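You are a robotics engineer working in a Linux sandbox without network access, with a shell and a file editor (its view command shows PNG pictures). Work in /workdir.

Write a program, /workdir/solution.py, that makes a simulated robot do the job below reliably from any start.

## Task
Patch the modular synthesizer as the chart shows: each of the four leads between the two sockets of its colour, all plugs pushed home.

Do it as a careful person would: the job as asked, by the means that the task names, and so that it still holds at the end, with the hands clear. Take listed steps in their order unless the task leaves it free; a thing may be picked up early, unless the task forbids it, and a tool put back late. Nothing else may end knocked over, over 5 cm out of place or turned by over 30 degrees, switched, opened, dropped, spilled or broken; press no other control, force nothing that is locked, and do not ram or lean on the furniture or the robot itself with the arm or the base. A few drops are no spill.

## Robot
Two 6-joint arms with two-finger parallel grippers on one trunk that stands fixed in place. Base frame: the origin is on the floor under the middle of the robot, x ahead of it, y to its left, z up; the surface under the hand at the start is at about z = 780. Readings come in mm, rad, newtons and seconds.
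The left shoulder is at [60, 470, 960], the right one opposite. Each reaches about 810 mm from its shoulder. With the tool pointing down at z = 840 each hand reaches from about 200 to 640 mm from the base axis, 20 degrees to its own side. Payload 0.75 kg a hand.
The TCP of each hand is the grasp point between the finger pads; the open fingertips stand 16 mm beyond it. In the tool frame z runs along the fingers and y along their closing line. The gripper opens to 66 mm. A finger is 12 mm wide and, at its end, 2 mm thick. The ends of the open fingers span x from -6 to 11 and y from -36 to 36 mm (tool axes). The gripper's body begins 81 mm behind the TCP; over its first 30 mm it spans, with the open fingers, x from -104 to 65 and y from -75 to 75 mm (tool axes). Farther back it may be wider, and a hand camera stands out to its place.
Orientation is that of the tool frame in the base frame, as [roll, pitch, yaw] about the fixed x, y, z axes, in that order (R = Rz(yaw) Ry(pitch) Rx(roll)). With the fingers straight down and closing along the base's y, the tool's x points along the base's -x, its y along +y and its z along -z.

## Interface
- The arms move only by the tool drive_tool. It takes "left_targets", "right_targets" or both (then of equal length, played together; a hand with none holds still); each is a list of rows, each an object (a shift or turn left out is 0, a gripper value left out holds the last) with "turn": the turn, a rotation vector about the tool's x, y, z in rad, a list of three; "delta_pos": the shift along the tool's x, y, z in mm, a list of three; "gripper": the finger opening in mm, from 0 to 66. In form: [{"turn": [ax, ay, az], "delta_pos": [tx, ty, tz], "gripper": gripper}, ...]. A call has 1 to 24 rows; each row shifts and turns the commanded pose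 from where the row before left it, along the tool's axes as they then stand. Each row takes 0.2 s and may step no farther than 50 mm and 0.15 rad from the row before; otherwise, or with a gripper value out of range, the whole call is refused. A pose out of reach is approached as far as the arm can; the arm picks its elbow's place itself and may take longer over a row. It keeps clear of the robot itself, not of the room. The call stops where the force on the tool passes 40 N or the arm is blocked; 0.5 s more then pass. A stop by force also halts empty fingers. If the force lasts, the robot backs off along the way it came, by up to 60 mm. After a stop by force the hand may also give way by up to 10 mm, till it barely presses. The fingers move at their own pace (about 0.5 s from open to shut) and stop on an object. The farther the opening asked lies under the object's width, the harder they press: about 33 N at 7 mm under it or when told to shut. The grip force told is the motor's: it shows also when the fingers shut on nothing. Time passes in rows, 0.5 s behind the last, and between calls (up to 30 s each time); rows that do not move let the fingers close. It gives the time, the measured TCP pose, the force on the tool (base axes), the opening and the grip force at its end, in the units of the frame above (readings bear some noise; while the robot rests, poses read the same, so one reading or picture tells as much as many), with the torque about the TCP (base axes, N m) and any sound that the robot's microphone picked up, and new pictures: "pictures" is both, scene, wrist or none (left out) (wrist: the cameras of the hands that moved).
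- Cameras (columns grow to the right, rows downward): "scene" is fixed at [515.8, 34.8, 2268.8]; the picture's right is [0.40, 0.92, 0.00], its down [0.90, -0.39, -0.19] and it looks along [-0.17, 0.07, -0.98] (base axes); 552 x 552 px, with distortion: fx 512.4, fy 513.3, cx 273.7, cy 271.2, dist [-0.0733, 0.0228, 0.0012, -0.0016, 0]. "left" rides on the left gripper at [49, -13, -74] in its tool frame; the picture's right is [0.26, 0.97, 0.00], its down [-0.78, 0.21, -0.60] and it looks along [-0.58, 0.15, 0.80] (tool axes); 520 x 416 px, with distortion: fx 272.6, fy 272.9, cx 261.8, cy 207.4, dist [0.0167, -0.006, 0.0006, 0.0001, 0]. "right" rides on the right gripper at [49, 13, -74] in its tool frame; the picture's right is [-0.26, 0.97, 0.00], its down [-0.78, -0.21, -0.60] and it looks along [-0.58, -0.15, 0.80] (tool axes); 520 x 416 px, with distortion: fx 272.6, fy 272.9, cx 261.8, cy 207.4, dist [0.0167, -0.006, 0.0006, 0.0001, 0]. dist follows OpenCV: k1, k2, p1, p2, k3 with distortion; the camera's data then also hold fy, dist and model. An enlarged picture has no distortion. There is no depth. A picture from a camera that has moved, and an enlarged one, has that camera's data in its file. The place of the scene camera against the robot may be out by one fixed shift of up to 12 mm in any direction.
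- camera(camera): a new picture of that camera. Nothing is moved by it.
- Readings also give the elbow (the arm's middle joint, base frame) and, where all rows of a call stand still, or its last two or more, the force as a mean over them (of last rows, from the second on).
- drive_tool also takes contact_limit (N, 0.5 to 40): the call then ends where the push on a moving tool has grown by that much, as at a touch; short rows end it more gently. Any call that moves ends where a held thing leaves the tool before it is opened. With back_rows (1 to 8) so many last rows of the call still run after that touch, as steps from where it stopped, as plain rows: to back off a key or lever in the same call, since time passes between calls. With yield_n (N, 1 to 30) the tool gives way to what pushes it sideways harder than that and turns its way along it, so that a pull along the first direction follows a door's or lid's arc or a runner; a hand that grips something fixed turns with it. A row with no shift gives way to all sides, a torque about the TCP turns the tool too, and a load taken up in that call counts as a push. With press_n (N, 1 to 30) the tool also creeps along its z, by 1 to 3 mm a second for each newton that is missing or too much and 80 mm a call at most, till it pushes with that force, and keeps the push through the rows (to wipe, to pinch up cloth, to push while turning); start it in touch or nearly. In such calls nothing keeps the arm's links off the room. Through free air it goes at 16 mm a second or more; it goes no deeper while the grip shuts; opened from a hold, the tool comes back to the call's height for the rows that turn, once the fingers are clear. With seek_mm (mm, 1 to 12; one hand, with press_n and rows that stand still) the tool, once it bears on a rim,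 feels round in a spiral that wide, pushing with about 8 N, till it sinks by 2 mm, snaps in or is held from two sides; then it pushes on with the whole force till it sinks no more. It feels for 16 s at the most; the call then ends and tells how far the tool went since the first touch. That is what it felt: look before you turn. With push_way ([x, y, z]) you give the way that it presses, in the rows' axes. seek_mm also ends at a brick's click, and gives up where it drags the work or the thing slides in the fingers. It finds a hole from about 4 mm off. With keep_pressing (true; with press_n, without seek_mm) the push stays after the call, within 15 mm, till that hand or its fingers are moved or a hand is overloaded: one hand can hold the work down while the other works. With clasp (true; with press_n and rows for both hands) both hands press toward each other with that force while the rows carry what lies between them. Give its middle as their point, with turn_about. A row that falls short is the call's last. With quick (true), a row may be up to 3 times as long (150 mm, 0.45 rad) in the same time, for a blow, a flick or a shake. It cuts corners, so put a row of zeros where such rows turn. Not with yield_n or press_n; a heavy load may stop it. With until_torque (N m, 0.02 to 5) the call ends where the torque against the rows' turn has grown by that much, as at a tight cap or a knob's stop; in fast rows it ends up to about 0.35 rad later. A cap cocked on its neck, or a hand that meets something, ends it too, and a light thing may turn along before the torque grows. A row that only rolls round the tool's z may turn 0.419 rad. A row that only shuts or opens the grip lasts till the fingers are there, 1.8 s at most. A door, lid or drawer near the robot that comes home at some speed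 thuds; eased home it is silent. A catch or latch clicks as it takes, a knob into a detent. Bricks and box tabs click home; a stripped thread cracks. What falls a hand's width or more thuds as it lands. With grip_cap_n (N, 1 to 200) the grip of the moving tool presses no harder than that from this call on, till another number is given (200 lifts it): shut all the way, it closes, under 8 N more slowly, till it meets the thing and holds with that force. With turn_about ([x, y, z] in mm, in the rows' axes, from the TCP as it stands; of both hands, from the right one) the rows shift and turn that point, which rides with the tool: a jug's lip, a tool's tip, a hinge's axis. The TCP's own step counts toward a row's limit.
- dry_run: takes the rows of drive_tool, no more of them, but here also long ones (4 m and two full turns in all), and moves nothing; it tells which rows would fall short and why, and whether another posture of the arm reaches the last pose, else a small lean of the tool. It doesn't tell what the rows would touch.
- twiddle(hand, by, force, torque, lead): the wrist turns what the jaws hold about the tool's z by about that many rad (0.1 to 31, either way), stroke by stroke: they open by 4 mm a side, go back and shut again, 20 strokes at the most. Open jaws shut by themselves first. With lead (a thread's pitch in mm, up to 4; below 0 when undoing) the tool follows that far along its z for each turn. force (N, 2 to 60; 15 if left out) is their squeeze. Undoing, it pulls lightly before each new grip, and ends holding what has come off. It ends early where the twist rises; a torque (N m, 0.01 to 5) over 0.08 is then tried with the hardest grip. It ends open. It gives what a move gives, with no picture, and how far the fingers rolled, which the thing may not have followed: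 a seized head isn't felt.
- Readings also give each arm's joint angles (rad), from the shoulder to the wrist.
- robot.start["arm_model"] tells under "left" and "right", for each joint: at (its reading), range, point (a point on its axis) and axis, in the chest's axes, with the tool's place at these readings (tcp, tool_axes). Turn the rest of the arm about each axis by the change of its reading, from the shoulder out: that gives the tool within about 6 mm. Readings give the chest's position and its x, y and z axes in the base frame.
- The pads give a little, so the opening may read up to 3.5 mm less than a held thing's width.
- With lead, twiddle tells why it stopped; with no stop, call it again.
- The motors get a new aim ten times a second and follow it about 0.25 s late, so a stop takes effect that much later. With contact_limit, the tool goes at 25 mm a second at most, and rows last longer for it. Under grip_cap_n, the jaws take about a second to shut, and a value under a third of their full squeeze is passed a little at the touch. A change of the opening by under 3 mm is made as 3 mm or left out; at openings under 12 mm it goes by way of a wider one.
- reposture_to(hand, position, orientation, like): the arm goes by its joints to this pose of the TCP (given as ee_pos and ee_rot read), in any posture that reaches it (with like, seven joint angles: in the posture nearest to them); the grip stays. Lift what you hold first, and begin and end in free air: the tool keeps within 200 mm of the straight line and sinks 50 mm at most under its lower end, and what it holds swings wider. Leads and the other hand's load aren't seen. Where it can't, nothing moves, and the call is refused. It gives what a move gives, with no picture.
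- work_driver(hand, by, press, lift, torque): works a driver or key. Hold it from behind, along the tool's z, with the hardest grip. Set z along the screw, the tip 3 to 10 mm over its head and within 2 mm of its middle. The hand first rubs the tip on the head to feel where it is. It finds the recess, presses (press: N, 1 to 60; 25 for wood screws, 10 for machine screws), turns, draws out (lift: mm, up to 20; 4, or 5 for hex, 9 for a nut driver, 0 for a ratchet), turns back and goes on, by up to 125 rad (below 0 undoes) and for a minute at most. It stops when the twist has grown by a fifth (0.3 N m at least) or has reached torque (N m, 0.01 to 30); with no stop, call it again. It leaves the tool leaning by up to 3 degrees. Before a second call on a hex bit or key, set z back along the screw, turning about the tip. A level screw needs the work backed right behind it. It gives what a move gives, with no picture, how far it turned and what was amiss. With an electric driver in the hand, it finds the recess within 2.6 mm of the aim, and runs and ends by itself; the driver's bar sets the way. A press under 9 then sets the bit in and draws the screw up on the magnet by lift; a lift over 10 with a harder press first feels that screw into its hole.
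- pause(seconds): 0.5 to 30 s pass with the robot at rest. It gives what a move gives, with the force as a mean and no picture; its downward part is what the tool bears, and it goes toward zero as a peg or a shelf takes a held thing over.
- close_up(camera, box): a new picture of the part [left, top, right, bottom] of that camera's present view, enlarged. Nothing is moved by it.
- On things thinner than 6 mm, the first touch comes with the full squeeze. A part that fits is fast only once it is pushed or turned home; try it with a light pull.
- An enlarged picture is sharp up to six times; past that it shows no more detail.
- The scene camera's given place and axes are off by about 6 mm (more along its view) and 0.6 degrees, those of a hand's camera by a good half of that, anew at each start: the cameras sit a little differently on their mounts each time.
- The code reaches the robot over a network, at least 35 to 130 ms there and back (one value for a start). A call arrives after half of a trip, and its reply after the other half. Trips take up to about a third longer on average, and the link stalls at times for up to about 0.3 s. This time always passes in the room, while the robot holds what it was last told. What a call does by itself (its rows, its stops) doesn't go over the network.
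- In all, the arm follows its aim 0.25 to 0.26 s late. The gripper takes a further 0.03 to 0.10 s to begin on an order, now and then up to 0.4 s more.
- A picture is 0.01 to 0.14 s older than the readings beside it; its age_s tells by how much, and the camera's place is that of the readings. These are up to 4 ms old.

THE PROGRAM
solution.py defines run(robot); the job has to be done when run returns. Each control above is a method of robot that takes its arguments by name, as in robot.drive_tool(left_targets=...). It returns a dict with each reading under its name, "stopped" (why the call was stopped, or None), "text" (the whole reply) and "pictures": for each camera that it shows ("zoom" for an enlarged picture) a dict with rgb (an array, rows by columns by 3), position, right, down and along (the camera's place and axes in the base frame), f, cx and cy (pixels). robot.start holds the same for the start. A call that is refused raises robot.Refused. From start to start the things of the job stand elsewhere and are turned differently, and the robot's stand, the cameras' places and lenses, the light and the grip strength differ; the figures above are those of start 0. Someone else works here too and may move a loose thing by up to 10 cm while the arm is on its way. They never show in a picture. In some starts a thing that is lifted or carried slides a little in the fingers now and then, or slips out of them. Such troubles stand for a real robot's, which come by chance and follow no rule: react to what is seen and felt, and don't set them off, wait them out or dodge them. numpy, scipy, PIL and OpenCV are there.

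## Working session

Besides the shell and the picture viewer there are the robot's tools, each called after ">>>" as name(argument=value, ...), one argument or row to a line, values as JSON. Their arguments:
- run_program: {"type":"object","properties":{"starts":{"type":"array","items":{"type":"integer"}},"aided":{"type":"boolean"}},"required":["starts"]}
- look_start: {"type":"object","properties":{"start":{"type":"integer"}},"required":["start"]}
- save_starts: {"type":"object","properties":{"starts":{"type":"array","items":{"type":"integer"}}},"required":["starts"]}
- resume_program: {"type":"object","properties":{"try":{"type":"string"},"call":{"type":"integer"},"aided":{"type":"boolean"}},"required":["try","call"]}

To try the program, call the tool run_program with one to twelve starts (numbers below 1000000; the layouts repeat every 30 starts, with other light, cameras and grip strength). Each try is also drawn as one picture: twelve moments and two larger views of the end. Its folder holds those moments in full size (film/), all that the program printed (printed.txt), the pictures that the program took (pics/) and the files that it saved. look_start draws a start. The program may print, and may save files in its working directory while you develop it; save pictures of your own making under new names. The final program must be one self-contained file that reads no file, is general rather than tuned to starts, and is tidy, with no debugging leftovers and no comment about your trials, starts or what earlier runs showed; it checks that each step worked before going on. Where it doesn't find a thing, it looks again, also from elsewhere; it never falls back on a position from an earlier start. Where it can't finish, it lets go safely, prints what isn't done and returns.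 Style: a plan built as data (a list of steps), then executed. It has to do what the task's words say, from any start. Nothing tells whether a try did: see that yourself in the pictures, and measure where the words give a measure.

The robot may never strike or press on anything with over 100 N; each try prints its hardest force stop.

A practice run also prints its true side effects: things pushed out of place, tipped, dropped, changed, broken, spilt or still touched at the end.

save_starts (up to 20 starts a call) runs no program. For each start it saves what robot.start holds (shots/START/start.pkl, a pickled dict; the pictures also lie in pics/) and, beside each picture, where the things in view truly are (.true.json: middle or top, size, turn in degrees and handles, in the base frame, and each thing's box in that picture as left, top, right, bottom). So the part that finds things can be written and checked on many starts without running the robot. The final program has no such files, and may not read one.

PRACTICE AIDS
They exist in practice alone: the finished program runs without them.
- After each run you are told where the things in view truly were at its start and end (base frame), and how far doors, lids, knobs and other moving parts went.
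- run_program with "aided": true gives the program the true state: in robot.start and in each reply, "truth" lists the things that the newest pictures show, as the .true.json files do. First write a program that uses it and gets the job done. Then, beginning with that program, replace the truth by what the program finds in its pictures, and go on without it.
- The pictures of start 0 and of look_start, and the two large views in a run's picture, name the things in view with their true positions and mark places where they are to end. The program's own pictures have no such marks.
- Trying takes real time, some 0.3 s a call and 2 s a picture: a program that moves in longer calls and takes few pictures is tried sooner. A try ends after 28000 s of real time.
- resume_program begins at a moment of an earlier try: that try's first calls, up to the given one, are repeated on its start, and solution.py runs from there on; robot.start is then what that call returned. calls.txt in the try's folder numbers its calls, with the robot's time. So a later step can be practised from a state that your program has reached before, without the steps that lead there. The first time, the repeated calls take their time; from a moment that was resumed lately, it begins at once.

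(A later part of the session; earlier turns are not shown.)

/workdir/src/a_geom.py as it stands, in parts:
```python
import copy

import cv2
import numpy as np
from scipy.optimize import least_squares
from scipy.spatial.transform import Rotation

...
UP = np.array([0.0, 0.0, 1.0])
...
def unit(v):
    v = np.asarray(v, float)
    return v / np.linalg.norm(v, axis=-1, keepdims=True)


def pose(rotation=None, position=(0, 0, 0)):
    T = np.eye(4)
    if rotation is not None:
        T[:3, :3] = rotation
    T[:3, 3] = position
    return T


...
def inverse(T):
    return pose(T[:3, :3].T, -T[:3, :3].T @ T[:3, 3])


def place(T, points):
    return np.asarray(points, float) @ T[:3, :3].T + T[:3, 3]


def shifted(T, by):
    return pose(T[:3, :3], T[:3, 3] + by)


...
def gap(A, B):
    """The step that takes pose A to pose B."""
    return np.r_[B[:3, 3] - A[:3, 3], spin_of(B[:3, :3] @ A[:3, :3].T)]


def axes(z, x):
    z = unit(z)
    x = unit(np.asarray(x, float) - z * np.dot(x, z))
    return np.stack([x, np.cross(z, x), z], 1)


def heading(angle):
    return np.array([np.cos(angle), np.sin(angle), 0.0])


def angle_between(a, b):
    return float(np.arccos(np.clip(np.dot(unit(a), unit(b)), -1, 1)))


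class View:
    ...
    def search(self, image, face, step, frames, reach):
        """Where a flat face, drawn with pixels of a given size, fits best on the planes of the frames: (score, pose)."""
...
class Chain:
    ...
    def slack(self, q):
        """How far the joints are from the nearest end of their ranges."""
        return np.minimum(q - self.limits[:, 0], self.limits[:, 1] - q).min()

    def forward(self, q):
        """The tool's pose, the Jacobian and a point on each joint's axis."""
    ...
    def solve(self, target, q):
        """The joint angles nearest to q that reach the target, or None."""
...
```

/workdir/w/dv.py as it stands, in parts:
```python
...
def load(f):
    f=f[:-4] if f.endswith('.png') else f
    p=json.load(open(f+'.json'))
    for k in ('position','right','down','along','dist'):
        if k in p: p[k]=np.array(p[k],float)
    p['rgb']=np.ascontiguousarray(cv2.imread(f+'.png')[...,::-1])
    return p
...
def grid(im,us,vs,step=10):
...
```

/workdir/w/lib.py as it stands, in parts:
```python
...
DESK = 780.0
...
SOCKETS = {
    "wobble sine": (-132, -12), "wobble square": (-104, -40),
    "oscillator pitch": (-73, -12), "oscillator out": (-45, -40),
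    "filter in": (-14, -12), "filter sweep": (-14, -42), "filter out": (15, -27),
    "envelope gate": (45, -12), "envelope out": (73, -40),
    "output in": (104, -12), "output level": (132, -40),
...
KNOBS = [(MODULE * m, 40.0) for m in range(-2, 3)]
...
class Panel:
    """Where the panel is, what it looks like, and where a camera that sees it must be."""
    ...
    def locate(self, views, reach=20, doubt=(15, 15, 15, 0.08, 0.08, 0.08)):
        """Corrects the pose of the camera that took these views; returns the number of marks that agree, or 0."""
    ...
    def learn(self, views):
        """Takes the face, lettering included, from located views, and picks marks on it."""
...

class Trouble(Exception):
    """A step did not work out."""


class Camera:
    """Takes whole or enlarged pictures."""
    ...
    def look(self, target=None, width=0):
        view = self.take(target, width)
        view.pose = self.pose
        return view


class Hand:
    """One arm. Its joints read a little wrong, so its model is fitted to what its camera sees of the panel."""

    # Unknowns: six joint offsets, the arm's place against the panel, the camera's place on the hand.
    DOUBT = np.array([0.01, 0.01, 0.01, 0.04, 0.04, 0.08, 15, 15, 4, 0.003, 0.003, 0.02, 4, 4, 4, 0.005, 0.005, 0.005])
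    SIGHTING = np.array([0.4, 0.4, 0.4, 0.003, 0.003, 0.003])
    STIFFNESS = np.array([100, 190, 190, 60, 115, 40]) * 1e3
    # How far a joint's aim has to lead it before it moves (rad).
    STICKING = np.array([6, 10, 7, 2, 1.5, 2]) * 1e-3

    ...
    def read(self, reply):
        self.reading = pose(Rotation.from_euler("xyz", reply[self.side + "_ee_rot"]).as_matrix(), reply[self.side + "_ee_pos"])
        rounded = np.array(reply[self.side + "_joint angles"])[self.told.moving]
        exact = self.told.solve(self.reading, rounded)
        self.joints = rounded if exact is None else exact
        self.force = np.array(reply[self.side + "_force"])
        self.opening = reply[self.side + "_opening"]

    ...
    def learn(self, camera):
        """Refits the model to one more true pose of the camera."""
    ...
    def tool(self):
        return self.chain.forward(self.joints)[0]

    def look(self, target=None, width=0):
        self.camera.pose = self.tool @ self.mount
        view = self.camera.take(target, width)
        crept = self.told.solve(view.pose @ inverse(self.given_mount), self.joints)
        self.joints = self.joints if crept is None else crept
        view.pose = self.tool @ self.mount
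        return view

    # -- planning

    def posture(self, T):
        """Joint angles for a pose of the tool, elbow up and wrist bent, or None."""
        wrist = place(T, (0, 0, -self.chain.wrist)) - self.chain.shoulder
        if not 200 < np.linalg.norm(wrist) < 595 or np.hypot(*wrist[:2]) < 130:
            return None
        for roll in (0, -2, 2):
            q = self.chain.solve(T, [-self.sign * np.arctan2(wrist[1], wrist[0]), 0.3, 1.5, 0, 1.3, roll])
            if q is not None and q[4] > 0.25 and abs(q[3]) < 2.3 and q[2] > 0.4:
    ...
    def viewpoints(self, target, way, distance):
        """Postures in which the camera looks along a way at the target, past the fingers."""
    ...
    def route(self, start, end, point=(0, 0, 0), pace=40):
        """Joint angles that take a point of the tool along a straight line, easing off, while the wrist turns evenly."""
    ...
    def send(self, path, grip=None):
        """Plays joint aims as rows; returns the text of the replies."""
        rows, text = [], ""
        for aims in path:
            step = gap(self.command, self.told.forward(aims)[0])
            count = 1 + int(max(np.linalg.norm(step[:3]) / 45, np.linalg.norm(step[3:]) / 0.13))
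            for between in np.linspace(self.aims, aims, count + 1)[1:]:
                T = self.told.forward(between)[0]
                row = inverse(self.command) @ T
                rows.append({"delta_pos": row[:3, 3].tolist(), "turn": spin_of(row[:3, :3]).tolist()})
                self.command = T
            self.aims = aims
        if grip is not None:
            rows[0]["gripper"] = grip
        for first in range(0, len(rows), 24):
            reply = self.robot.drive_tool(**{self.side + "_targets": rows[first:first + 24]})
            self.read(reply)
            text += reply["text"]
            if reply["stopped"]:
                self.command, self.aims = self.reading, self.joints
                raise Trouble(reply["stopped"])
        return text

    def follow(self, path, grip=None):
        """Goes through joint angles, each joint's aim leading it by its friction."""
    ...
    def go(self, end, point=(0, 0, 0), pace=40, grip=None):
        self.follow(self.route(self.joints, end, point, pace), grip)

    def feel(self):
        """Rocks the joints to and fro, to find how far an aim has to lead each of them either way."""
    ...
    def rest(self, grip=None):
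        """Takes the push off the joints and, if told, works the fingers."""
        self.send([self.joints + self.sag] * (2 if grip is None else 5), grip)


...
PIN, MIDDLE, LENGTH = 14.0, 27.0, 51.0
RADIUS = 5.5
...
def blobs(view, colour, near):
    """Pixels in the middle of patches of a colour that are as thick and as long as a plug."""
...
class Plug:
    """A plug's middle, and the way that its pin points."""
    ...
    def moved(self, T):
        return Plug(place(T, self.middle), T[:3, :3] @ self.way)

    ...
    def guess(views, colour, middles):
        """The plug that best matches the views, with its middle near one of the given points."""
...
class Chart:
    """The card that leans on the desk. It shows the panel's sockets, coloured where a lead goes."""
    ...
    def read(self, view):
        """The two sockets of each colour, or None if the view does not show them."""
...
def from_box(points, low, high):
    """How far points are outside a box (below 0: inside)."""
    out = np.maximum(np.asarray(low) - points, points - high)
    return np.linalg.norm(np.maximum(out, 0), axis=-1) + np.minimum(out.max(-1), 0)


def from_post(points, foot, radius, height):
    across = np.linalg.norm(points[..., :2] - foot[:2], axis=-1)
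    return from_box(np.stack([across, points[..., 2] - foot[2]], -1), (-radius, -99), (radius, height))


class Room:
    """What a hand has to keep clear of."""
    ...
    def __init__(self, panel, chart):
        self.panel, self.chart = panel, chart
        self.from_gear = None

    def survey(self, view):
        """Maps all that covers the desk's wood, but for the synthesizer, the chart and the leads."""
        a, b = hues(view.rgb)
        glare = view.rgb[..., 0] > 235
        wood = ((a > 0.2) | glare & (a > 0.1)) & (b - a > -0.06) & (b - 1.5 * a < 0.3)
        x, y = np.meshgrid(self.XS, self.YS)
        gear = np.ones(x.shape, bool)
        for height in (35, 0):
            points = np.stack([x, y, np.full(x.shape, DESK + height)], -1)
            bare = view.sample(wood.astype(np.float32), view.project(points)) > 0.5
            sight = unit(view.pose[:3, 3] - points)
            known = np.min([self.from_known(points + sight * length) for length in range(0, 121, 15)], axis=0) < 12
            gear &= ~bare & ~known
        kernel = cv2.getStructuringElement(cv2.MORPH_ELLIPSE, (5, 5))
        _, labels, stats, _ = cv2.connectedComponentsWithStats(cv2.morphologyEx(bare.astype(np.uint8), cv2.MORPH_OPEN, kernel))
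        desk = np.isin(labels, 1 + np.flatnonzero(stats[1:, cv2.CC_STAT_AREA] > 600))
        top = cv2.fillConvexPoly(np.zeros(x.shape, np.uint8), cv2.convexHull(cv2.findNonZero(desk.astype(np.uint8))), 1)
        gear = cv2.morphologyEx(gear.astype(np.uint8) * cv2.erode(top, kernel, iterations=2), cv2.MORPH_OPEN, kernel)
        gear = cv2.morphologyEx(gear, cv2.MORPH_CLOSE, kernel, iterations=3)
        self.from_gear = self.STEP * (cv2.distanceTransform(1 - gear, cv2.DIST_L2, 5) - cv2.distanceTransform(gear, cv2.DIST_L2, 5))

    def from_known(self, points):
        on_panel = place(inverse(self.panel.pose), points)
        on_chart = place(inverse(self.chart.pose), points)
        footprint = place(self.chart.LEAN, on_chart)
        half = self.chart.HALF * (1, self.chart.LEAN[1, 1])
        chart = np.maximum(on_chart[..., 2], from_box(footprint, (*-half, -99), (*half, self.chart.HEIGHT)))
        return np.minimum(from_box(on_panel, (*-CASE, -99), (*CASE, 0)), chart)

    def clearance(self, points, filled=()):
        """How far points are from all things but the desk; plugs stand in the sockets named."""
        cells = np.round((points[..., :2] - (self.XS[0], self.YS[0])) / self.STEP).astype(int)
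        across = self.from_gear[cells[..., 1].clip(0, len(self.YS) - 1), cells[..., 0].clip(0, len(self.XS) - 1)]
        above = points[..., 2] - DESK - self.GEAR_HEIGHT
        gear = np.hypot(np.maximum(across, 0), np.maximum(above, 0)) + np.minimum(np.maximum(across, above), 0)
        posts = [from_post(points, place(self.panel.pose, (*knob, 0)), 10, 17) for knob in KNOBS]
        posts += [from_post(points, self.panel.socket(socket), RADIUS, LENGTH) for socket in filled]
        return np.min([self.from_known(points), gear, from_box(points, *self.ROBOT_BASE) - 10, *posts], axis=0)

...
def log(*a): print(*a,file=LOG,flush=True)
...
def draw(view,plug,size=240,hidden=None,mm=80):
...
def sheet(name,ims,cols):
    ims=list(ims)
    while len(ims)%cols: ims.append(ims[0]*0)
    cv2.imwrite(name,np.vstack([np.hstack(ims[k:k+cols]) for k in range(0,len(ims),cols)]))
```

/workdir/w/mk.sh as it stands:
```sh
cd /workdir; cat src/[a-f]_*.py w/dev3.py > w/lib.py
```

View /workdir/w/a.png

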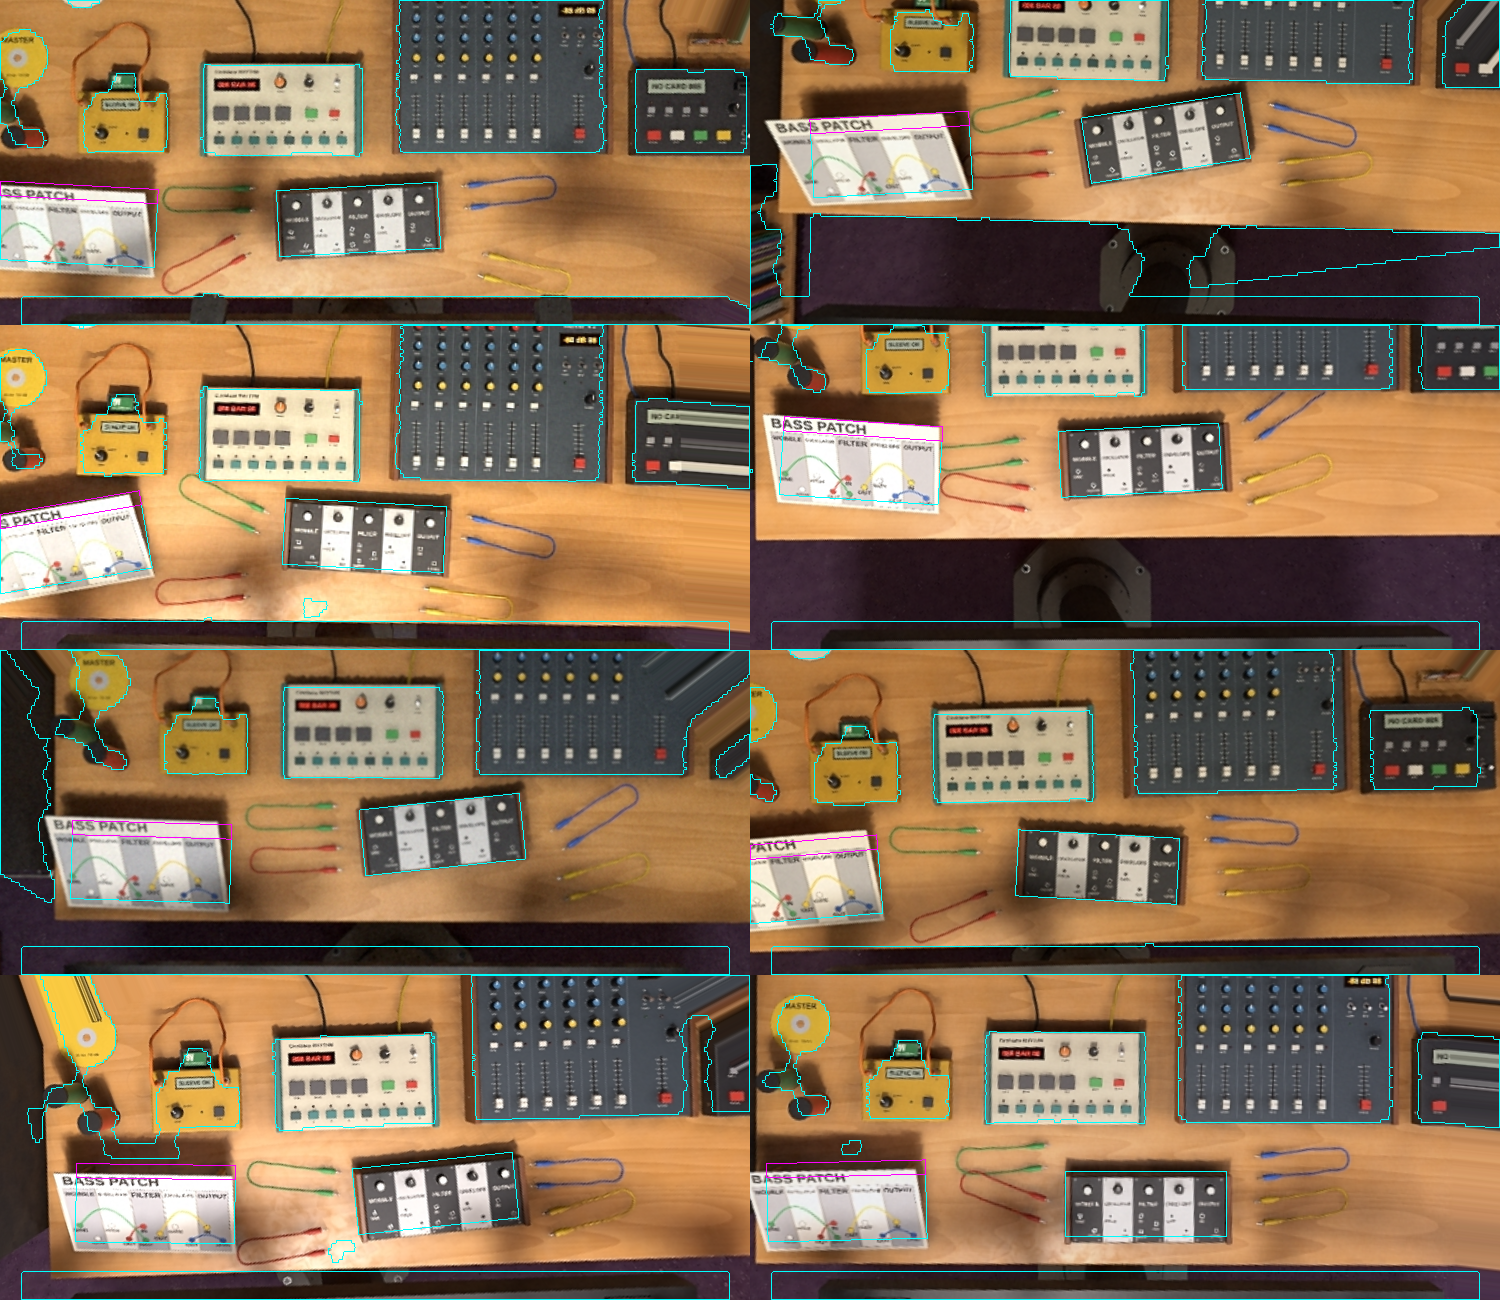

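```bash
cd /workdir; python - <<'EOF'
s=open('/workdir/src/e_room.py').read()
s=s.replace('''        glare = view.rgb[..., 0] > 235
        wood = ((a > 0.2) | glare & (a > 0.1)) & (b - a > -0.06) & (b - 1.5 * a < 0.3)
''','''        glare = view.rgb[..., 0] > 240
        wood = ((a > 0.2) | glare) & (b - a > -0.06) & (b - 1.5 * a < 0.3)
''')
a=s.index("        _, labels, stats, _ = cv2.connectedComponentsWithStats(cv2.morph");b=s.index("        self.from_gear = self.STEP")
s=s[:a]+'''        _, labels, stats, _ = cv2.connectedComponentsWithStats(bare.astype(np.uint8))
        desk = (labels == 1 + stats[1:, cv2.CC_STAT_AREA].argmax()).astype(np.uint8)
        desk = cv2.fillConvexPoly(desk, cv2.convexHull(cv2.findNonZero(cv2.erode(desk, kernel))), 1)
        self.on_desk = cv2.erode(np.maximum.accumulate(desk, axis=1), kernel, iterations=2)
        gear = cv2.morphologyEx(gear.astype(np.uint8) * self.on_desk, cv2.MORPH_OPEN, kernel)
        gear = cv2.morphologyEx(gear, cv2.MORPH_CLOSE, kernel, iterations=3)
'''+s[b:]
s=s.replace("        self.from_gear = None\n","        self.on_desk = self.from_gear = None\n        # The sockets in which plugs stand, with their colours.\n        self.filled = {}\n")
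a=s.index("    def clearance(")
s=s[:a]+'''    def lookup(self, grid, points):
        cells = np.round((points[..., :2] - (self.XS[0], self.YS[0])) / self.STEP).astype(int)
        return grid[cells[..., 1].clip(0, len(self.YS) - 1), cells[..., 0].clip(0, len(self.XS) - 1)]

    def clearance(self, points, but=None):
        """How far points are from all things, but for the plug in the socket named."""
        across, above = self.lookup(self.from_gear, points), points[..., 2] - DESK - self.GEAR_HEIGHT
        gear = np.hypot(np.maximum(across, 0), np.maximum(above, 0)) + np.minimum(np.maximum(across, above), 0)
        posts = [from_post(points, foot, 10, 17) for foot in place(self.panel.pose, np.pad(KNOBS, ((0, 0), (0, 1))))]
        posts += [from_post(points, self.panel.socket(socket), RADIUS, LENGTH) for socket in self.filled if socket != but]
        return np.min([points[..., 2] - DESK, self.from_known(points), gear,
                       from_box(points, *self.ROBOT_BASE) - 10, *posts], axis=0)
'''
open('/workdir/src/e_room.py','w').write(s)

s=open('/workdir/src/c_hand.py').read()
s=s.replace('''class Hand:
''','''def finger_size(back):
    """Where a finger's two edges are and how thick it is, so far behind its end."""
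    return np.maximum(-4.5 - 0.36 * back, -29), np.minimum(10 + 0.3 * back, 31), np.minimum(2 + 0.3 * back, 26)


@functools.lru_cache(None)
def hand_shape(opening):
    """Points on the fingers, the gripper, its cameras and the wrist, in the tool's axes."""
    points = []
    for back in (0, 7, 15, 25, 36, 48, 61, 75):
        low, high, thick = finger_size(back)
        points += [(x, y * (opening / 2 + out), FINGER_END - back)
                   for x in (low, (low + high) / 2, high) for y in (-1, 1) for out in (0, thick)]
    points += itertools.product((-35, 25), range(-75, 76, 15), (-72, -110))
    points += itertools.product((-60, -82, -104), (-25, 0, 25), (-90, -110, -132))
    points += [(x, y, z) for x, z in ((40, -66), (56, -74), (66, -88), (50, -112)) for y in (-28, -10, 10, 28)]
    points += [(42 * np.cos(k), 42 * np.sin(k), z) for k in np.arange(8) * np.pi / 4 for z in range(-135, -240, -25)]
    return np.array(points, float)


class Hand:
''',1)
s=s.replace('''class Trouble(Exception):''','''FINGER_END = 16.0


class Trouble(Exception):''')
s=s.replace('''    # -- planning
''','''    def hides(self, eye, points):
        """Which points the fingers hide from an eye."""
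        x, y, z = np.moveaxis(place(inverse(self.tool), points[:, None] + unit(eye - points)[:, None] * np.arange(0, 60.0)[:, None]), -1, 0)
        low, high, thick = finger_size(FINGER_END - z)
        out = abs(y) - self.opening / 2
        return ((z < FINGER_END + 1) & (x > low - 1) & (x < high + 1) & (out > 0) & (out < thick + 1)).any(1)

    def body(self, q):
        """Points on the whole arm."""
        T, _, joints = self.chain.forward(q)
        links = [np.linspace(joints[a], joints[b], 8) for a, b in ((1, 2), (2, 4))]
        return np.vstack([place(T, hand_shape(40)[::2]), *links])

    # -- planning
''')
s=s.replace('''            if reply["stopped"]:
                self.command, self.aims = self.reading, self.joints
                raise Trouble(reply["stopped"])
        return text
''','''            if reply["stopped"] or "out of reach" in reply["text"]:
                self.take_bearings()
                raise Trouble(reply["stopped"] or "a pose was out of reach")
        return text

    def take_bearings(self):
        """After a move that ended early: tells the arm to stay where it is, so that its command is known again."""
        self.command, self.aims = self.reading, self.joints
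        try:
            self.read(self.robot.reposture_to(
                hand=self.side, position=self.reading[:3, 3].tolist(), like=np.insert(self.joints, 2, 0).tolist(),
                orientation=Rotation.from_matrix(self.reading[:3, :3]).as_euler("xyz").tolist()))
        except self.robot.Refused:
            pass
''')
open('/workdir/src/c_hand.py','w').write(s)
s=open('/workdir/src/a_geom.py').read()
s=s.replace("import copy\n","import copy\nimport functools\nimport itertools\nfrom collections import namedtuple\n").replace("from scipy.spatial.transform","from scipy.spatial import cKDTree\nfrom scipy.spatial.transform")
s=s.replace('''def angle_between''','''def slope(azimuth, dip):
    return heading(azimuth) * np.cos(dip) - UP * np.sin(dip)


def bearing(way):
    return np.arctan2(way[1], way[0])


def angle_between''')
open('/workdir/src/a_geom.py','w').write(s)
EOF
cat > src/f_plan.py <<'EOF'


# ---------------------------------------------------------------- choosing grasps, viewpoints and ways

PARKED = np.array([1.35, -0.3, 1.76, 0, 1.69, 0])
APART = 24  # the opening of the fingers beside a plug
HOVER = 16  # the height of the pin over the panel while it is measured

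Grasp = namedtuple("Grasp", "cost hand plug held under approach pick insert")


def hold(angle, side, depth):
    """A plug between the fingers, at an angle to them, and the way square to it in which they come on (tool axes)."""
    way = np.array([side * np.sin(angle), 0, np.cos(angle)])
    under = np.array([-side * np.cos(angle), 0, np.sin(angle)])
    corners = np.array([(x, 0, FINGER_END) for x in finger_size(0)[:2]])
    return Plug(way * ((corners @ way).max() + 20 - MIDDLE) + under * ((corners @ under).max() - depth), way), under


def tool_for(held, under, plug, approach):
    """The pose of the tool that has a held plug where another is, the fingers coming on in the given way."""
    R = axes(plug.way, approach) @ axes(held.way, under).T
    return pose(R, plug.middle - R @ held.middle)


def standing(socket, height):
    """A plug upright over a socket's mouth, with its tip at that height."""
    return Plug(socket + (height + MIDDLE) * UP, -UP)


class Planner:
    def __init__(self, room, hands):
        self.room, self.hands = room, hands

    def other(self, hand):
        return self.hands[hand is self.hands[0]]

    def roominess(self, T, opening=APART, held=None, but=None):
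        """The hand's least clearance, in shares of what each part of it needs."""
        points = hand_shape(opening) if held is None else np.vstack([hand_shape(opening), held.at((0, PIN, LENGTH))])
        needed = np.minimum(2 + 0.1 * np.linalg.norm(points - FINGER_END * UP, axis=1), 14)
        return float((self.room.clearance(place(T, points), but) / needed).min())

    @staticmethod
    def tightness(roominess):
        return np.inf if roominess < 0.45 else 3 * max(0, 1.6 - roominess) ** 2

    @staticmethod
    def strain(hand, q):
        """A cost for postures in which the arm is stretched or the wrist nearly straight."""
        return 4 * max(0, 0.9 - q[2]) ** 2 + 6 * max(0, 0.7 - q[4]) ** 2 + 8 * max(0, 0.35 - hand.chain.slack(q))

    def picks(self, hand, plug, angle, side):
        """The ways to take a plug at this angle: (cost, held plug, way under it, approach, joint angles)."""
        lowest = axes(plug.way, -UP + 1e-3)
        for roll in np.radians([0, -10, 10, -20, 20, *range(30, 331, 15)]):
            approach = lowest @ heading(roll)
            options = []
            for depth, cost in ((6.5, 0), (4.5, 0.2), (3, 1.5)):
                held, under = hold(angle, side, depth)
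                T = tool_for(held, under, plug, approach)
                if T[2, 2] < -0.3:
                    tight = max(self.tightness(self.roominess(shifted(T, lift * UP))) for lift in (2.5, 30))
                    options.append((cost + tight, depth, held, T))
            cost, _, held, T = min(options, default=(np.inf,) * 4)
            q = hand.posture(T) if cost < np.inf else None
            if q is not None:
                yield cost + self.strain(hand, q) + 2 * (lowest[2, 0] - approach[2]) ** 2, held, under, approach, q

    def insertions(self, hand, held, under, socket):
        """The ways to push a held plug into a socket: (cost, joint angles over the socket)."""
        mouth = self.room.panel.socket(socket)
        for azimuth in np.radians(np.arange(-180, 180, 12)):
            T = tool_for(held, under, standing(mouth, -PIN), heading(azimuth))
            cost = max(self.tightness(self.roominess(shifted(T, -back * T[:3, 2]), but=socket)) for back in (0, 30))
            q = hand.posture(shifted(T, (HOVER + PIN) * UP)) if cost < np.inf else None
            if q is not None and hand.posture(T) is not None:
                yield cost + 2 * self.strain(hand, q), q

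    def grasps(self, plugs, socket):
        """The ways to take one of the plugs and push it into the socket, best first."""
        found = []
        for hand, side, degrees in itertools.product(self.hands, (-1, 1), (38, 45, 52, 60)):
            angle = np.radians(degrees)
            picks = [(plug, *pick) for plug in plugs for pick in self.picks(hand, plug, angle, side)]
            ends = list(self.insertions(hand, *hold(angle, side, 5), socket)) if picks else []
            for (plug, first, held, under, approach, pick), (second, insert) in itertools.product(picks, ends):
                cost = first + second + 0.5 * (side > 0) + ((degrees - 46) / 12) ** 2 + 0.5 * np.abs(insert - pick)[3:].sum()
                found.append(Grasp(cost, hand, plug, held, under, approach, pick, insert))
        return sorted(found, key=lambda grasp: grasp.cost)

    def lookouts(self, hand, target, ways, distances, but=None):
        """Free postures from which a hand's camera sees the target, in the order of the ways: (way, joint angles)."""
        other = self.other(hand)
        in_the_way = cKDTree(other.body(other.joints))
        for way in ways:
            line = target - np.outer(np.arange(14, 200, 6), way)
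            if self.room.clearance(line, but).min() < 3 or in_the_way.query(line[5:])[0].min() < 16:
                continue
            for q in (q for distance in distances for q in hand.viewpoints(target, way, distance)):
                if self.roominess(shifted(hand.chain.forward(q)[0], -30 * UP), 66) > 1.5 and in_the_way.query(hand.body(q))[0].min() > 85:
                    yield way, q
                    break

    def way_to(self, hand, end, held=None, pace=40):
        """Joint angles that rise, cross and sink to a posture, no higher than it takes to keep clear."""
        point = FINGER_END * UP if held is None else held.middle
        other = self.other(hand)
        in_the_way = cKDTree(other.body(other.joints))
        best = (-np.inf, None)
        for height in (0, 90, 120, 150, 190, 240):
            stops = [hand.joints]
            for q in (hand.joints, end):
                T = hand.chain.forward(q)[0]
                rise = DESK + height - place(T, point)[2]
                raised = [hand.chain.solve(shifted(T, rise * (UP - inward * unit(T[:3, 3] - hand.chain.shoulder))), q)
                          for inward in (0, 0.5) if rise > 5]
                stops += [q for q in raised if q is not None and q[2] > 0.4][:1]
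            path = [q for a, b in zip(stops, stops[1:] + [end]) for q in hand.route(a, b, point, pace)]
            poses = [hand.chain.forward(q)[0] for q in path]
            ends = [place(T, point) for T in (hand.tool, poses[-1])]
            # Away from its ends, the way has to leave more room.
            spare = [min(30, 0.3 * min(np.linalg.norm(place(T, point) - p) for p in ends)) for T in poses]
            room = min(min(self.roominess(shifted(T, -more * UP), round(hand.opening), held), in_the_way.query(hand.body(q))[0].min() / 50)
                       for q, T, more in zip(path, poses, spare))
            best = max(best, (room, path), key=lambda option: option[0])
            if room > 1.1:
                break
        return best[1]
EOF
cat > src/g_job.py <<'EOF'


# ---------------------------------------------------------------- the steps of the job

class Job:
    def __init__(self, robot):
        self.hands = [Hand(robot, "left"), Hand(robot, "right")]
        self.scene = Camera(robot, "scene")
        self.panel, self.chart = Panel(), Chart()
        self.room = Room(self.panel, self.chart)
        self.planner = Planner(self.room, self.hands)
        self.pairs = None

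    def travel(self, hand, end, held=None, grip=None, pace=40):
        hand.follow(self.planner.way_to(hand, end, held, pace), grip)

    def park(self):
        for hand in self.hands:
            if np.abs(hand.joints - PARKED).max() > 0.1:
                if self.room.from_gear is None:
                    hand.go(PARKED)
                else:
                    self.travel(hand, PARKED)

    # -- finding things

    def find_panel(self):
        wide = self.scene.look()
        score, self.panel.pose = self.panel.search(wide)
        views = [self.scene.look(place(self.panel.pose, (u, 0, 0)), 210) for u in (-75, 75)]
        if score < 0.6 or self.panel.locate(views, doubt=(15, 15, 15, 0.002, 0.002, 0.05)) < 20:
            raise Trouble("the synthesizer is not to be seen")
        self.scene.pose = views[0].pose
        self.panel.learn(views)

    def read_chart(self):
        wide = self.scene.look()
        self.chart.search(wide)
        self.room.survey(wide)
        view = self.scene.look(self.chart.pose[:3, 3], 460)
        self.chart.search(view, near=True)
        self.pairs = self.chart.read(view)
        if self.pairs is None:
            raise Trouble("the chart cannot be read")

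    def sight_panel(self, hand, views, reach):
        count = self.panel.locate(views, reach)
        if count >= 15:
            hand.learn(views[0].pose)
        return count >= 15

    def calibrate(self, hand):
        target = place(self.panel.pose, (-90 * hand.sign, -10, 0))
        ways = [slope(0, 1.5)] + [slope(hand.sign * azimuth, dip) for azimuth in (-1.7, -0.85, 0, 0.85) for dip in (1.3, 0.85)]
        options = [q for way in ways for q in hand.viewpoints(target, way, 230)
                   if self.planner.roominess(shifted(hand.chain.forward(q)[0], -40 * UP), 66) > 1]
        tried = []
        while len(hand.sightings) < 4:
            if len(tried) == min(9, len(options)):
                raise Trouble(f"the {hand.side} hand's camera does not find the panel")
            tried.append(max(options, key=lambda q: min((np.linalg.norm((q - old)[3:] * (1, 1.5, 0.7)) for old in tried), default=0)))
            self.travel(hand, tried[-1])
            self.sight_panel(hand, [hand.look()], 18 if hand.sightings else 28)
        self.park()

    def sightlines(self, view, colour):
        """For each patch in a view that may be a loose plug of the colour, the points where that plug may be."""
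        eye, lines = view.pose[:3, 3], []
        for pixel in blobs(view, colour, self.panel.pose[:3, 3] - 30 * UP):
            ray = view.ray(pixel)
            line = eye + np.outer((DESK + np.arange(3, 160, 1.5) - eye[2]) / ray[2], ray)
            taken = [np.linalg.norm(line - standing(self.panel.socket(socket), -PIN).middle, axis=1).min() < 10
                     for socket, its in self.room.filled.items() if its == colour]
            on_chart = from_box(place(inverse(self.chart.pose), line), (*-self.chart.HALF, 0), (*self.chart.HALF, 0)).min() < 2
            if not any(taken) and not on_chart and self.room.lookup(self.room.from_gear, line[0]) > 0:
                lines.append(line)
        return sorted(lines, key=lambda line: np.linalg.norm(line[0] - self.panel.pose[:3, 3]))

    def close_views(self, target):
        """Two views of a place from different sides, by the nearer hand."""
        for hand in sorted(self.hands, key=lambda hand: np.linalg.norm(target - hand.chain.shoulder)):
            ahead = bearing(target - hand.chain.shoulder)
            ways = [slope(ahead + turn, dip) for dip in (0.95, 1.15) for turn in (0.7, -0.7, 1.4, -1.4, 0, 2.2, -2.2)]
            chosen = []
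            for way, q in self.planner.lookouts(hand, target, ways, (240, 310)):
                if all(angle_between(way, old) > 0.45 for old, _ in chosen):
                    chosen.append((way, q))
                if len(chosen) == 2:
                    break
            if chosen:
                views = []
                for _, q in chosen:
                    self.travel(hand, q, grip=50)
                    views.append(hand.look(target + 15 * UP, 200))
                return views
        return []

    def find_plugs(self, colour):
        """The loose plugs of a colour, and the views that show them."""
        ends = [self.panel.socket(socket) for socket, its in self.room.filled.items() if its == colour]
        side = np.mean([SOCKETS[socket][0] for socket in self.pairs[colour]])
        places = ends + [place(self.panel.pose, (u, -20, -40)) for u in np.sign(side) * np.array([260, -260])]
        for spot in places:
            above = self.scene.look(spot, 560)
            above.doubt = 0.7
            lines = self.sightlines(above, colour)
            for line in lines[:3]:
                views = [above] + self.close_views(line[2])
                plugs = []
                for near in [other for other in lines if np.linalg.norm(other[0] - line[0]) < 70]:
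                    plug, agree = Plug.guess(views, colour, near).fit(views, colour)
                    if len(views) > 1 and sorted(agree)[-2] > 30:
                        plugs.append(plug)
                if plugs:
                    return plugs, views
                self.park()
        raise Trouble(f"no loose {colour} plug is to be seen")

    # -- taking a plug and pushing it in

    def take(self, grasp, colour, views):
        """Takes the plug; returns where it then is in the hand."""
        hand, plug = grasp.hand, grasp.plug

        def over(height):
            q = hand.chain.solve(shifted(tool_for(grasp.held, grasp.under, plug, grasp.approach), height * UP), grasp.pick)
            if q is None:
                raise Trouble("the plug is out of reach")
            return q

        self.travel(hand, over(30), grip=APART)
        hand.go(over(18), pace=15)
        near = hand.look(plug.middle, 90)
        near.doubt = 0.3
        plug, agree = plug.fit(views + [near], colour, hidden=hand.hides)
        if agree[-1] < 12:
            raise Trouble(f"the {colour} plug is no longer where it was")
        hand.go(over(6), pace=10)
        T = hand.chain.forward(over(-0.5))[0]
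        for _ in range(4):
            hand.edge(T, FINGER_END * UP, push=1)
            if np.linalg.norm(gap(hand.tool, T)[:3]) < 1.5:
                break
        hand.send([hand.aims] * 5, grip=0)
        held = plug.moved(inverse(hand.tool))
        hand.go(over(35), pace=15)
        self.check_grip(hand)
        return Plug(held.middle * (1, 0, 1), held.way * (1, 0, 1))

    @staticmethod
    def check_grip(hand):
        if not 6.5 < hand.opening < 12.5:
            raise Trouble("the plug is not in the fingers")

    def watch(self, hand, held, socket):
        """Brings the other hand's camera to where it sees a held plug from the side."""
        watcher, target = self.planner.other(hand), held.moved(hand.tool).at(PIN + 2)
        across = hand.tool[:3, 1] * np.sign(hand.tool[:3, 1] @ (target - watcher.chain.shoulder))
        ways = [slope(bearing(across) + turn, dip) for turn in (0, 0.35, -0.35, 0.7, -0.7, 1.1, -1.1, 1.5, -1.5) for dip in (0.55, 0.7)]
        for _, q in self.planner.lookouts(watcher, target, ways, (280, 350, 420), socket):
            self.travel(watcher, q, grip=60)
            return watcher
        raise Trouble("the other hand has no view of the socket")

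    def measure(self, hand, watcher, held, colour, socket):
        """Where the held plug is, as both hands' cameras see it against the panel (tool axes)."""
        views, mouth = [], self.panel.socket(socket)
        for looking in (watcher, hand):
            target = held.moved(hand.tool).at(PIN)
            pair = [looking.look(mouth, 260), looking.look(target, 90)]
            if not self.sight_panel(looking, pair, 8):
                raise Trouble("the panel is not where it was")
            pair[1].doubt = 0.15
            views.append(pair[1])
        plug, agree = held.moved(hand.tool).fit(views, colour, doubt=(4, 0.15), hidden=hand.hides)
        if min(agree) < 8:
            raise Trouble("the plug in the fingers cannot be made out")
        return plug.moved(inverse(hand.tool))

    def insert(self, grasp, held, colour, socket):
        hand, mouth = grasp.hand, self.panel.socket(socket)
        approach = hand.chain.forward(grasp.insert)[0][:3, :3] @ grasp.under

        def at(height):
            return tool_for(held, grasp.under, standing(mouth, height), approach)

        def over(height):
            q = hand.chain.solve(at(height), grasp.insert)
            if q is None:
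                raise Trouble("the socket is out of reach")
            return q

        def tip():
            return place(hand.tool, held.at(0)) - mouth

        self.travel(hand, over(HOVER + 14), held, pace=30)
        self.check_grip(hand)
        hand.feel()
        hand.go(over(HOVER), held.at(0), pace=10)
        watcher = self.watch(hand, held, socket)
        held = self.measure(hand, watcher, held, colour, socket)
        hand.go(over(9), held.at(0), pace=10)
        held = self.measure(hand, watcher, held, colour, socket)
        for _ in range(16):
            off, height = np.hypot(*tip()[:2]), tip()[2]
            if height < -3.5:
                break
            lower = height - 2.5 if height > 4 or height < -1.5 or off < 1.3 else max(height - 1, 1.5)
            hand.edge(at(lower), held.at(0), push=0 if height > 0.5 else 2 if height > -1.5 else 4)
        else:
            raise Trouble("the pin does not find the socket")
        for push in (5, 7, 9, 11, 13, 15, 18, 21, 24, 27):
            if "snap" in hand.edge(at(tip()[2] - 1), held.at(0), push, gain=1):
                hand.edge(at(tip()[2] - 1), held.at(0), push, gain=1)
                break
        hand.rest()
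        hand.rest(grip=APART)
        plug = standing(mouth, -PIN)
        self.room.filled[socket] = colour
        hand.go(hand.chain.solve(shifted(hand.tool, -30 * hand.tool[:3, 2]), hand.joints), pace=15)
        pair = [watcher.look(mouth, 260), watcher.look(plug.at(PIN), 90)]
        self.panel.locate(pair, 5)
        pair[1].doubt = 0.15
        seen, agree = plug.fit(pair[1:], colour, doubt=(4, 0.02), hidden=hand.hides)
        log("HOME?", seen.middle - plug.middle, agree)
        self.travel(watcher, PARKED)
        self.park()

    def plug_in(self, colour, socket):
        plugs, views = self.find_plugs(colour)
        grasps = self.planner.grasps(plugs, socket)
        if not grasps:
            raise Trouble(f"the {colour} plug lies awkwardly")
        grasp = grasps[0]
        other = self.planner.other(grasp.hand)
        if np.abs(other.joints - PARKED).max() > 0.1:
            self.travel(other, PARKED)
        self.insert(grasp, self.take(grasp, colour, views), colour, socket)
EOF
echo 'cd /workdir; cat src/[a-g]_*.py w/dev3.py w/hooks.py > w/lib.py' > w/mk.sh
cat > w/hooks.py <<'EOF'

import os,time,traceback
STATE={'n':0,'job':None,'calls':0}
def wrap(cls,name,after=None,before=None):
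    f=getattr(cls,name)
    def g(*a,**k):
        if before: before(*a,**k)
        r=f(*a,**k)
        if after: after(r,*a,**k)
        return r
    setattr(cls,name,g)
def hooks(job):
    STATE['job']=job;os.makedirs('fits',exist_ok=True)
    def fit(r,self,views,colour,hidden=None,**k):
        p,ag=r;STATE['n']+=1;n=STATE['n']
        log('  fit',n,colour,'uvz',place(inverse(job.panel.pose),p.middle),'way',job.panel.pose[:3,:3].T@p.way,'moved',p.middle-self.middle,'%.1f deg'%np.degrees(angle_between(p.way,self.way)),np.round(ag).astype(int))
        sheet('fits/%03d.png'%n,[draw(v,p,240,hidden) for v in views],len(views))
        hand=hidden.__self__ if hidden else None
        pickle.dump((self,views,colour,k,hand and (hand.tool,hand.opening)),open('fits/%03d.pkl'%n,'wb'))
    wrap(Plug,'fit',fit)
    def loc0(self,views,*a,**k): STATE['g']=views[0].pose
    def loc(r,self,views,*a,**k): d=gap(STATE['g'],views[0].pose);log('  locate',r,d[:3],np.degrees(d[3:]))
    wrap(Panel,'locate',loc,loc0)
    def edge(r,self,T,point,push=0,gain=.8):
        log('   edge F%d'%push,'miss',place(self.tool,point)-place(T,point),'z %.1f'%place(self.tool,point)[2],'rot',gap(T,self.tool)[3:]*1e3,'F',self.force,'SNAP' if 'snap' in r else '',[l for l in r.split('\n') if 'heard' in l and 'snap' not in l] or '')
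    wrap(Hand,'edge',edge)
    wrap(Hand,'feel',lambda r,self:log('  feel',r*1e3,'sag',self.sag*1e3))
    def grasps(r,self,plugs,socket):
        if not r: log('  NO GRASP');return
        g=r[0];T=g.hand.chain.forward(g.insert)[0];Tp=g.hand.chain.forward(g.pick)[0]
        log('  grasp of',len(r),'cost %.1f'%g.cost,g.hand.side,'plug',[p is g.plug for p in plugs],'held',g.held.way,g.held.middle,'appr',g.approach,'pick',g.pick,'room %.1f'%self.roominess(shifted(Tp,2.5*UP)),'ins az %.0f'%np.degrees(bearing(T[:3,2])),g.insert)
    wrap(Planner,'grasps',grasps)
    wrap(Job,'take',lambda r,self,g,*a:log('  took',r.middle,r.way,'planned',g.held.middle,'open',g.hand.opening))
    wrap(Job,'measure',lambda r,self,*a,**k:log('  held',r.middle,r.way))
    wrap(Job,'plug_in',before=lambda self,*a:log('STEP',*a))
EOF
sh w/mk.sh
cat > solution.py <<'EOF'
import sys;sys.path.insert(0,'/workdir/w')
from lib import *
def run(robot):
    job=Job(robot);hooks(job)
    job.park();job.find_panel();job.read_chart()
    for h in job.hands: job.calibrate(h)
    order=sorted(job.pairs,key=lambda c:-sum(SOCKETS[s][1] for s in job.pairs[c]))
    try:
        for c in order:
            for s in sorted(job.pairs[c],key=lambda s:(-SOCKETS[s][1],-abs(SOCKETS[s][0]))):
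                job.plug_in(c,s)
    except Trouble as e:
        log('TROUBLE',e,traceback.format_exc());print('TROUBLE',e)
    job.scene.look(job.panel.pose[:3,3],700)
EOF
cat > w/t7.py <<'EOF'
import sys;sys.path.insert(0,'/workdir/w')
from lib import *
import glob,time
for f in sorted(glob.glob('/workdir/runs/024_*/survey.pkl')):
    S=pickle.load(open(f,'rb'));P=S['P'];w=S['wide'];C=Chart();C.search(w);R=Room(P,C);R.survey(w);H=S['H'];PL=Planner(R,H)
    for k,side in enumerate(('left','right')):
        sv=S['side'][k];wv=S[side+'leads']
        for v in wv+[sv]: v.doubt=2
        for c,sock in ((('red','filter in'),('green','wobble sine')),(('yellow','output in'),('blue','output level')))[k]:
            plugs=[]
            for px in blobs(sv,c,P.pose[:3,3]-45*UP):
                d=sv.ray(px);e=sv.pose[:3,3];mid=e+np.outer((np.array([785.5,785.6])-e[2])/d[2],d)
                g=Plug.guess([sv],c,mid);plugs.append(Plug(mid[0],g.way*[1,1,0]))
            t=time.time();G=PL.grasps(plugs[:2],sock)
            if not G: print(f[-22:-11],c,'none');continue
            g=G[0];T=g.hand.chain.forward(g.insert)[0];Tp=g.hand.chain.forward(g.pick)[0]
            print(f[-18:-11],c,len(plugs),len(G),'%.1f'%g.cost,g.hand.side,'th %.0f'%np.degrees(np.arctan2(g.held.way[0],g.held.way[2])),g.plug.middle[:2].round(),'appr %.2f'%g.approach[2],g.pick[3:],'room %.1f'%PL.roominess(shifted(Tp,2.5*UP)),'az %.0f'%np.degrees(bearing(T[:3,2])),g.insert[3:],'%.1fs'%(time.time()-t))
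EOF
cd /tmp; python /workdir/w/t7.py
```

```text
start14 red 2 135 5.0 left th 52 [301. 284.] appr -1.00 [1.41 0.61 0.64] room 0.7 az -84 [ 1.39  0.53 -1.87] 1.6s
start14 green 2 190 3.2 left th -45 [398. 257.] appr -1.00 [ 0.88  1.05 -2.33] room 0.9 az 36 [-0.85  1.33 -1.  ] 1.8s
024_start14 yellow none
start14 blue 2 502 3.4 right th -45 [ 413. -207.] appr -1.00 [ 1.41  0.72 -2.25] room 0.9 az 96 [1.17 0.78 1.24] 1.8s
024_start17 red none
start17 green 2 145 3.4 left th -45 [526. 223.] appr -1.00 [ 1.06  0.86 -2.01] room 0.9 az -84 [0.94 0.81 1.55] 1.4s
start17 yellow 2 422 3.3 right th 52 [ 494. -254.] appr -1.00 [0.59 1.43 0.94] room 1.0 az -36 [-0.95  1.41  1.88] 1.8s
start17 blue 2 21 7.8 right th -60 [ 584. -278.] appr -0.98 [ 0.55  1.35 -2.2 ] room 0.7 az 108 [1.08 1.38 1.1 ] 1.2s
/024_start2 red none
_start2 green 2 217 3.1 left th -45 [446. 100.] appr -1.00 [ 1.29  0.63 -1.98] room 0.9 az -0 [-0.87  0.95 -1.41] 1.7s
_start2 yellow 2 566 3.2 right th -45 [ 352. -390.] appr -1.00 [ 0.79  1.07 -2.56] room 0.9 az -36 [-0.92  1.08 -1.01] 1.9s
_start2 blue 2 285 3.1 right th -45 [ 417. -397.] appr -1.00 [ 0.61  1.33 -2.5 ] room 0.9 az -48 [-0.83  1.2  -0.88] 1.8s
_start4 red 2 69 6.2 left th 52 [310. 292.] appr -0.99 [1.41 0.62 0.79] room 0.8 az -84 [ 1.53  0.57 -2.13] 1.5s
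_start4 green 2 388 3.3 left th -45 [396. 314.] appr -1.00 [ 1.1   0.87 -2.5 ] room 0.9 az -96 [1.07 0.86 1.02] 1.8s
_start4 yellow 2 322 3.5 right th 52 [ 315. -212.] appr -1.00 [1.23 0.65 0.72] room 1.0 az 96 [ 1.34  0.68 -2.05] 1.8s
_start4 blue 2 252 3.5 right th -45 [ 421. -182.] appr -1.00 [ 1.32  0.7  -2.32] room 0.9 az 108 [1.06 0.8  1.17] 1.7s
_start7 red 2 14 6.4 left th -45 [290. 125.] appr -0.99 [ 1.63  0.68 -2.2 ] room 0.7 az -48 [-0.56  0.45 -2.4 ] 1.3s
_start7 green 2 216 3.4 left th -45 [366. 101.] appr -1.00 [ 1.21  0.82 -2.14] room 0.9 az -96 [1.05 0.74 1.47] 1.4s
_start7 yellow 2 518 3.4 right th -45 [ 332. -359.] appr -1.00 [ 0.91  0.95 -2.7 ] room 0.9 az 108 [0.95 1.01 0.92] 1.8s
_start7 blue 2 356 3.3 right th -45 [ 381. -335.] appr -1.00 [ 0.78  1.09 -2.59] room 0.9 az 120 [0.82 1.16 0.8 ] 1.7s
_start9 red 2 234 3.8 left th -45 [360. 175.] appr -1.00 [ 1.09  0.95 -2.5 ] room 0.9 az -144 [0.79 1.49 1.12] 1.6s
_start9 green 2 253 3.5 left th -45 [416. 183.] appr -1.00 [ 1.49  0.68 -2.46] room 0.9 az -96 [1.19 0.73 1.07] 1.7s
_start9 yellow 2 511 3.4 right th -45 [ 352. -283.] appr -1.00 [ 1.21  0.83 -2.54] room 0.9 az 96 [1.21 0.71 1.13] 2.0s
_start9 blue 2 172 3.8 right th -52 [ 399. -288.] appr -1.00 [ 0.78  1.   -2.36] room 0.9 az 144 [0.82 1.39 0.77] 1.6s
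```

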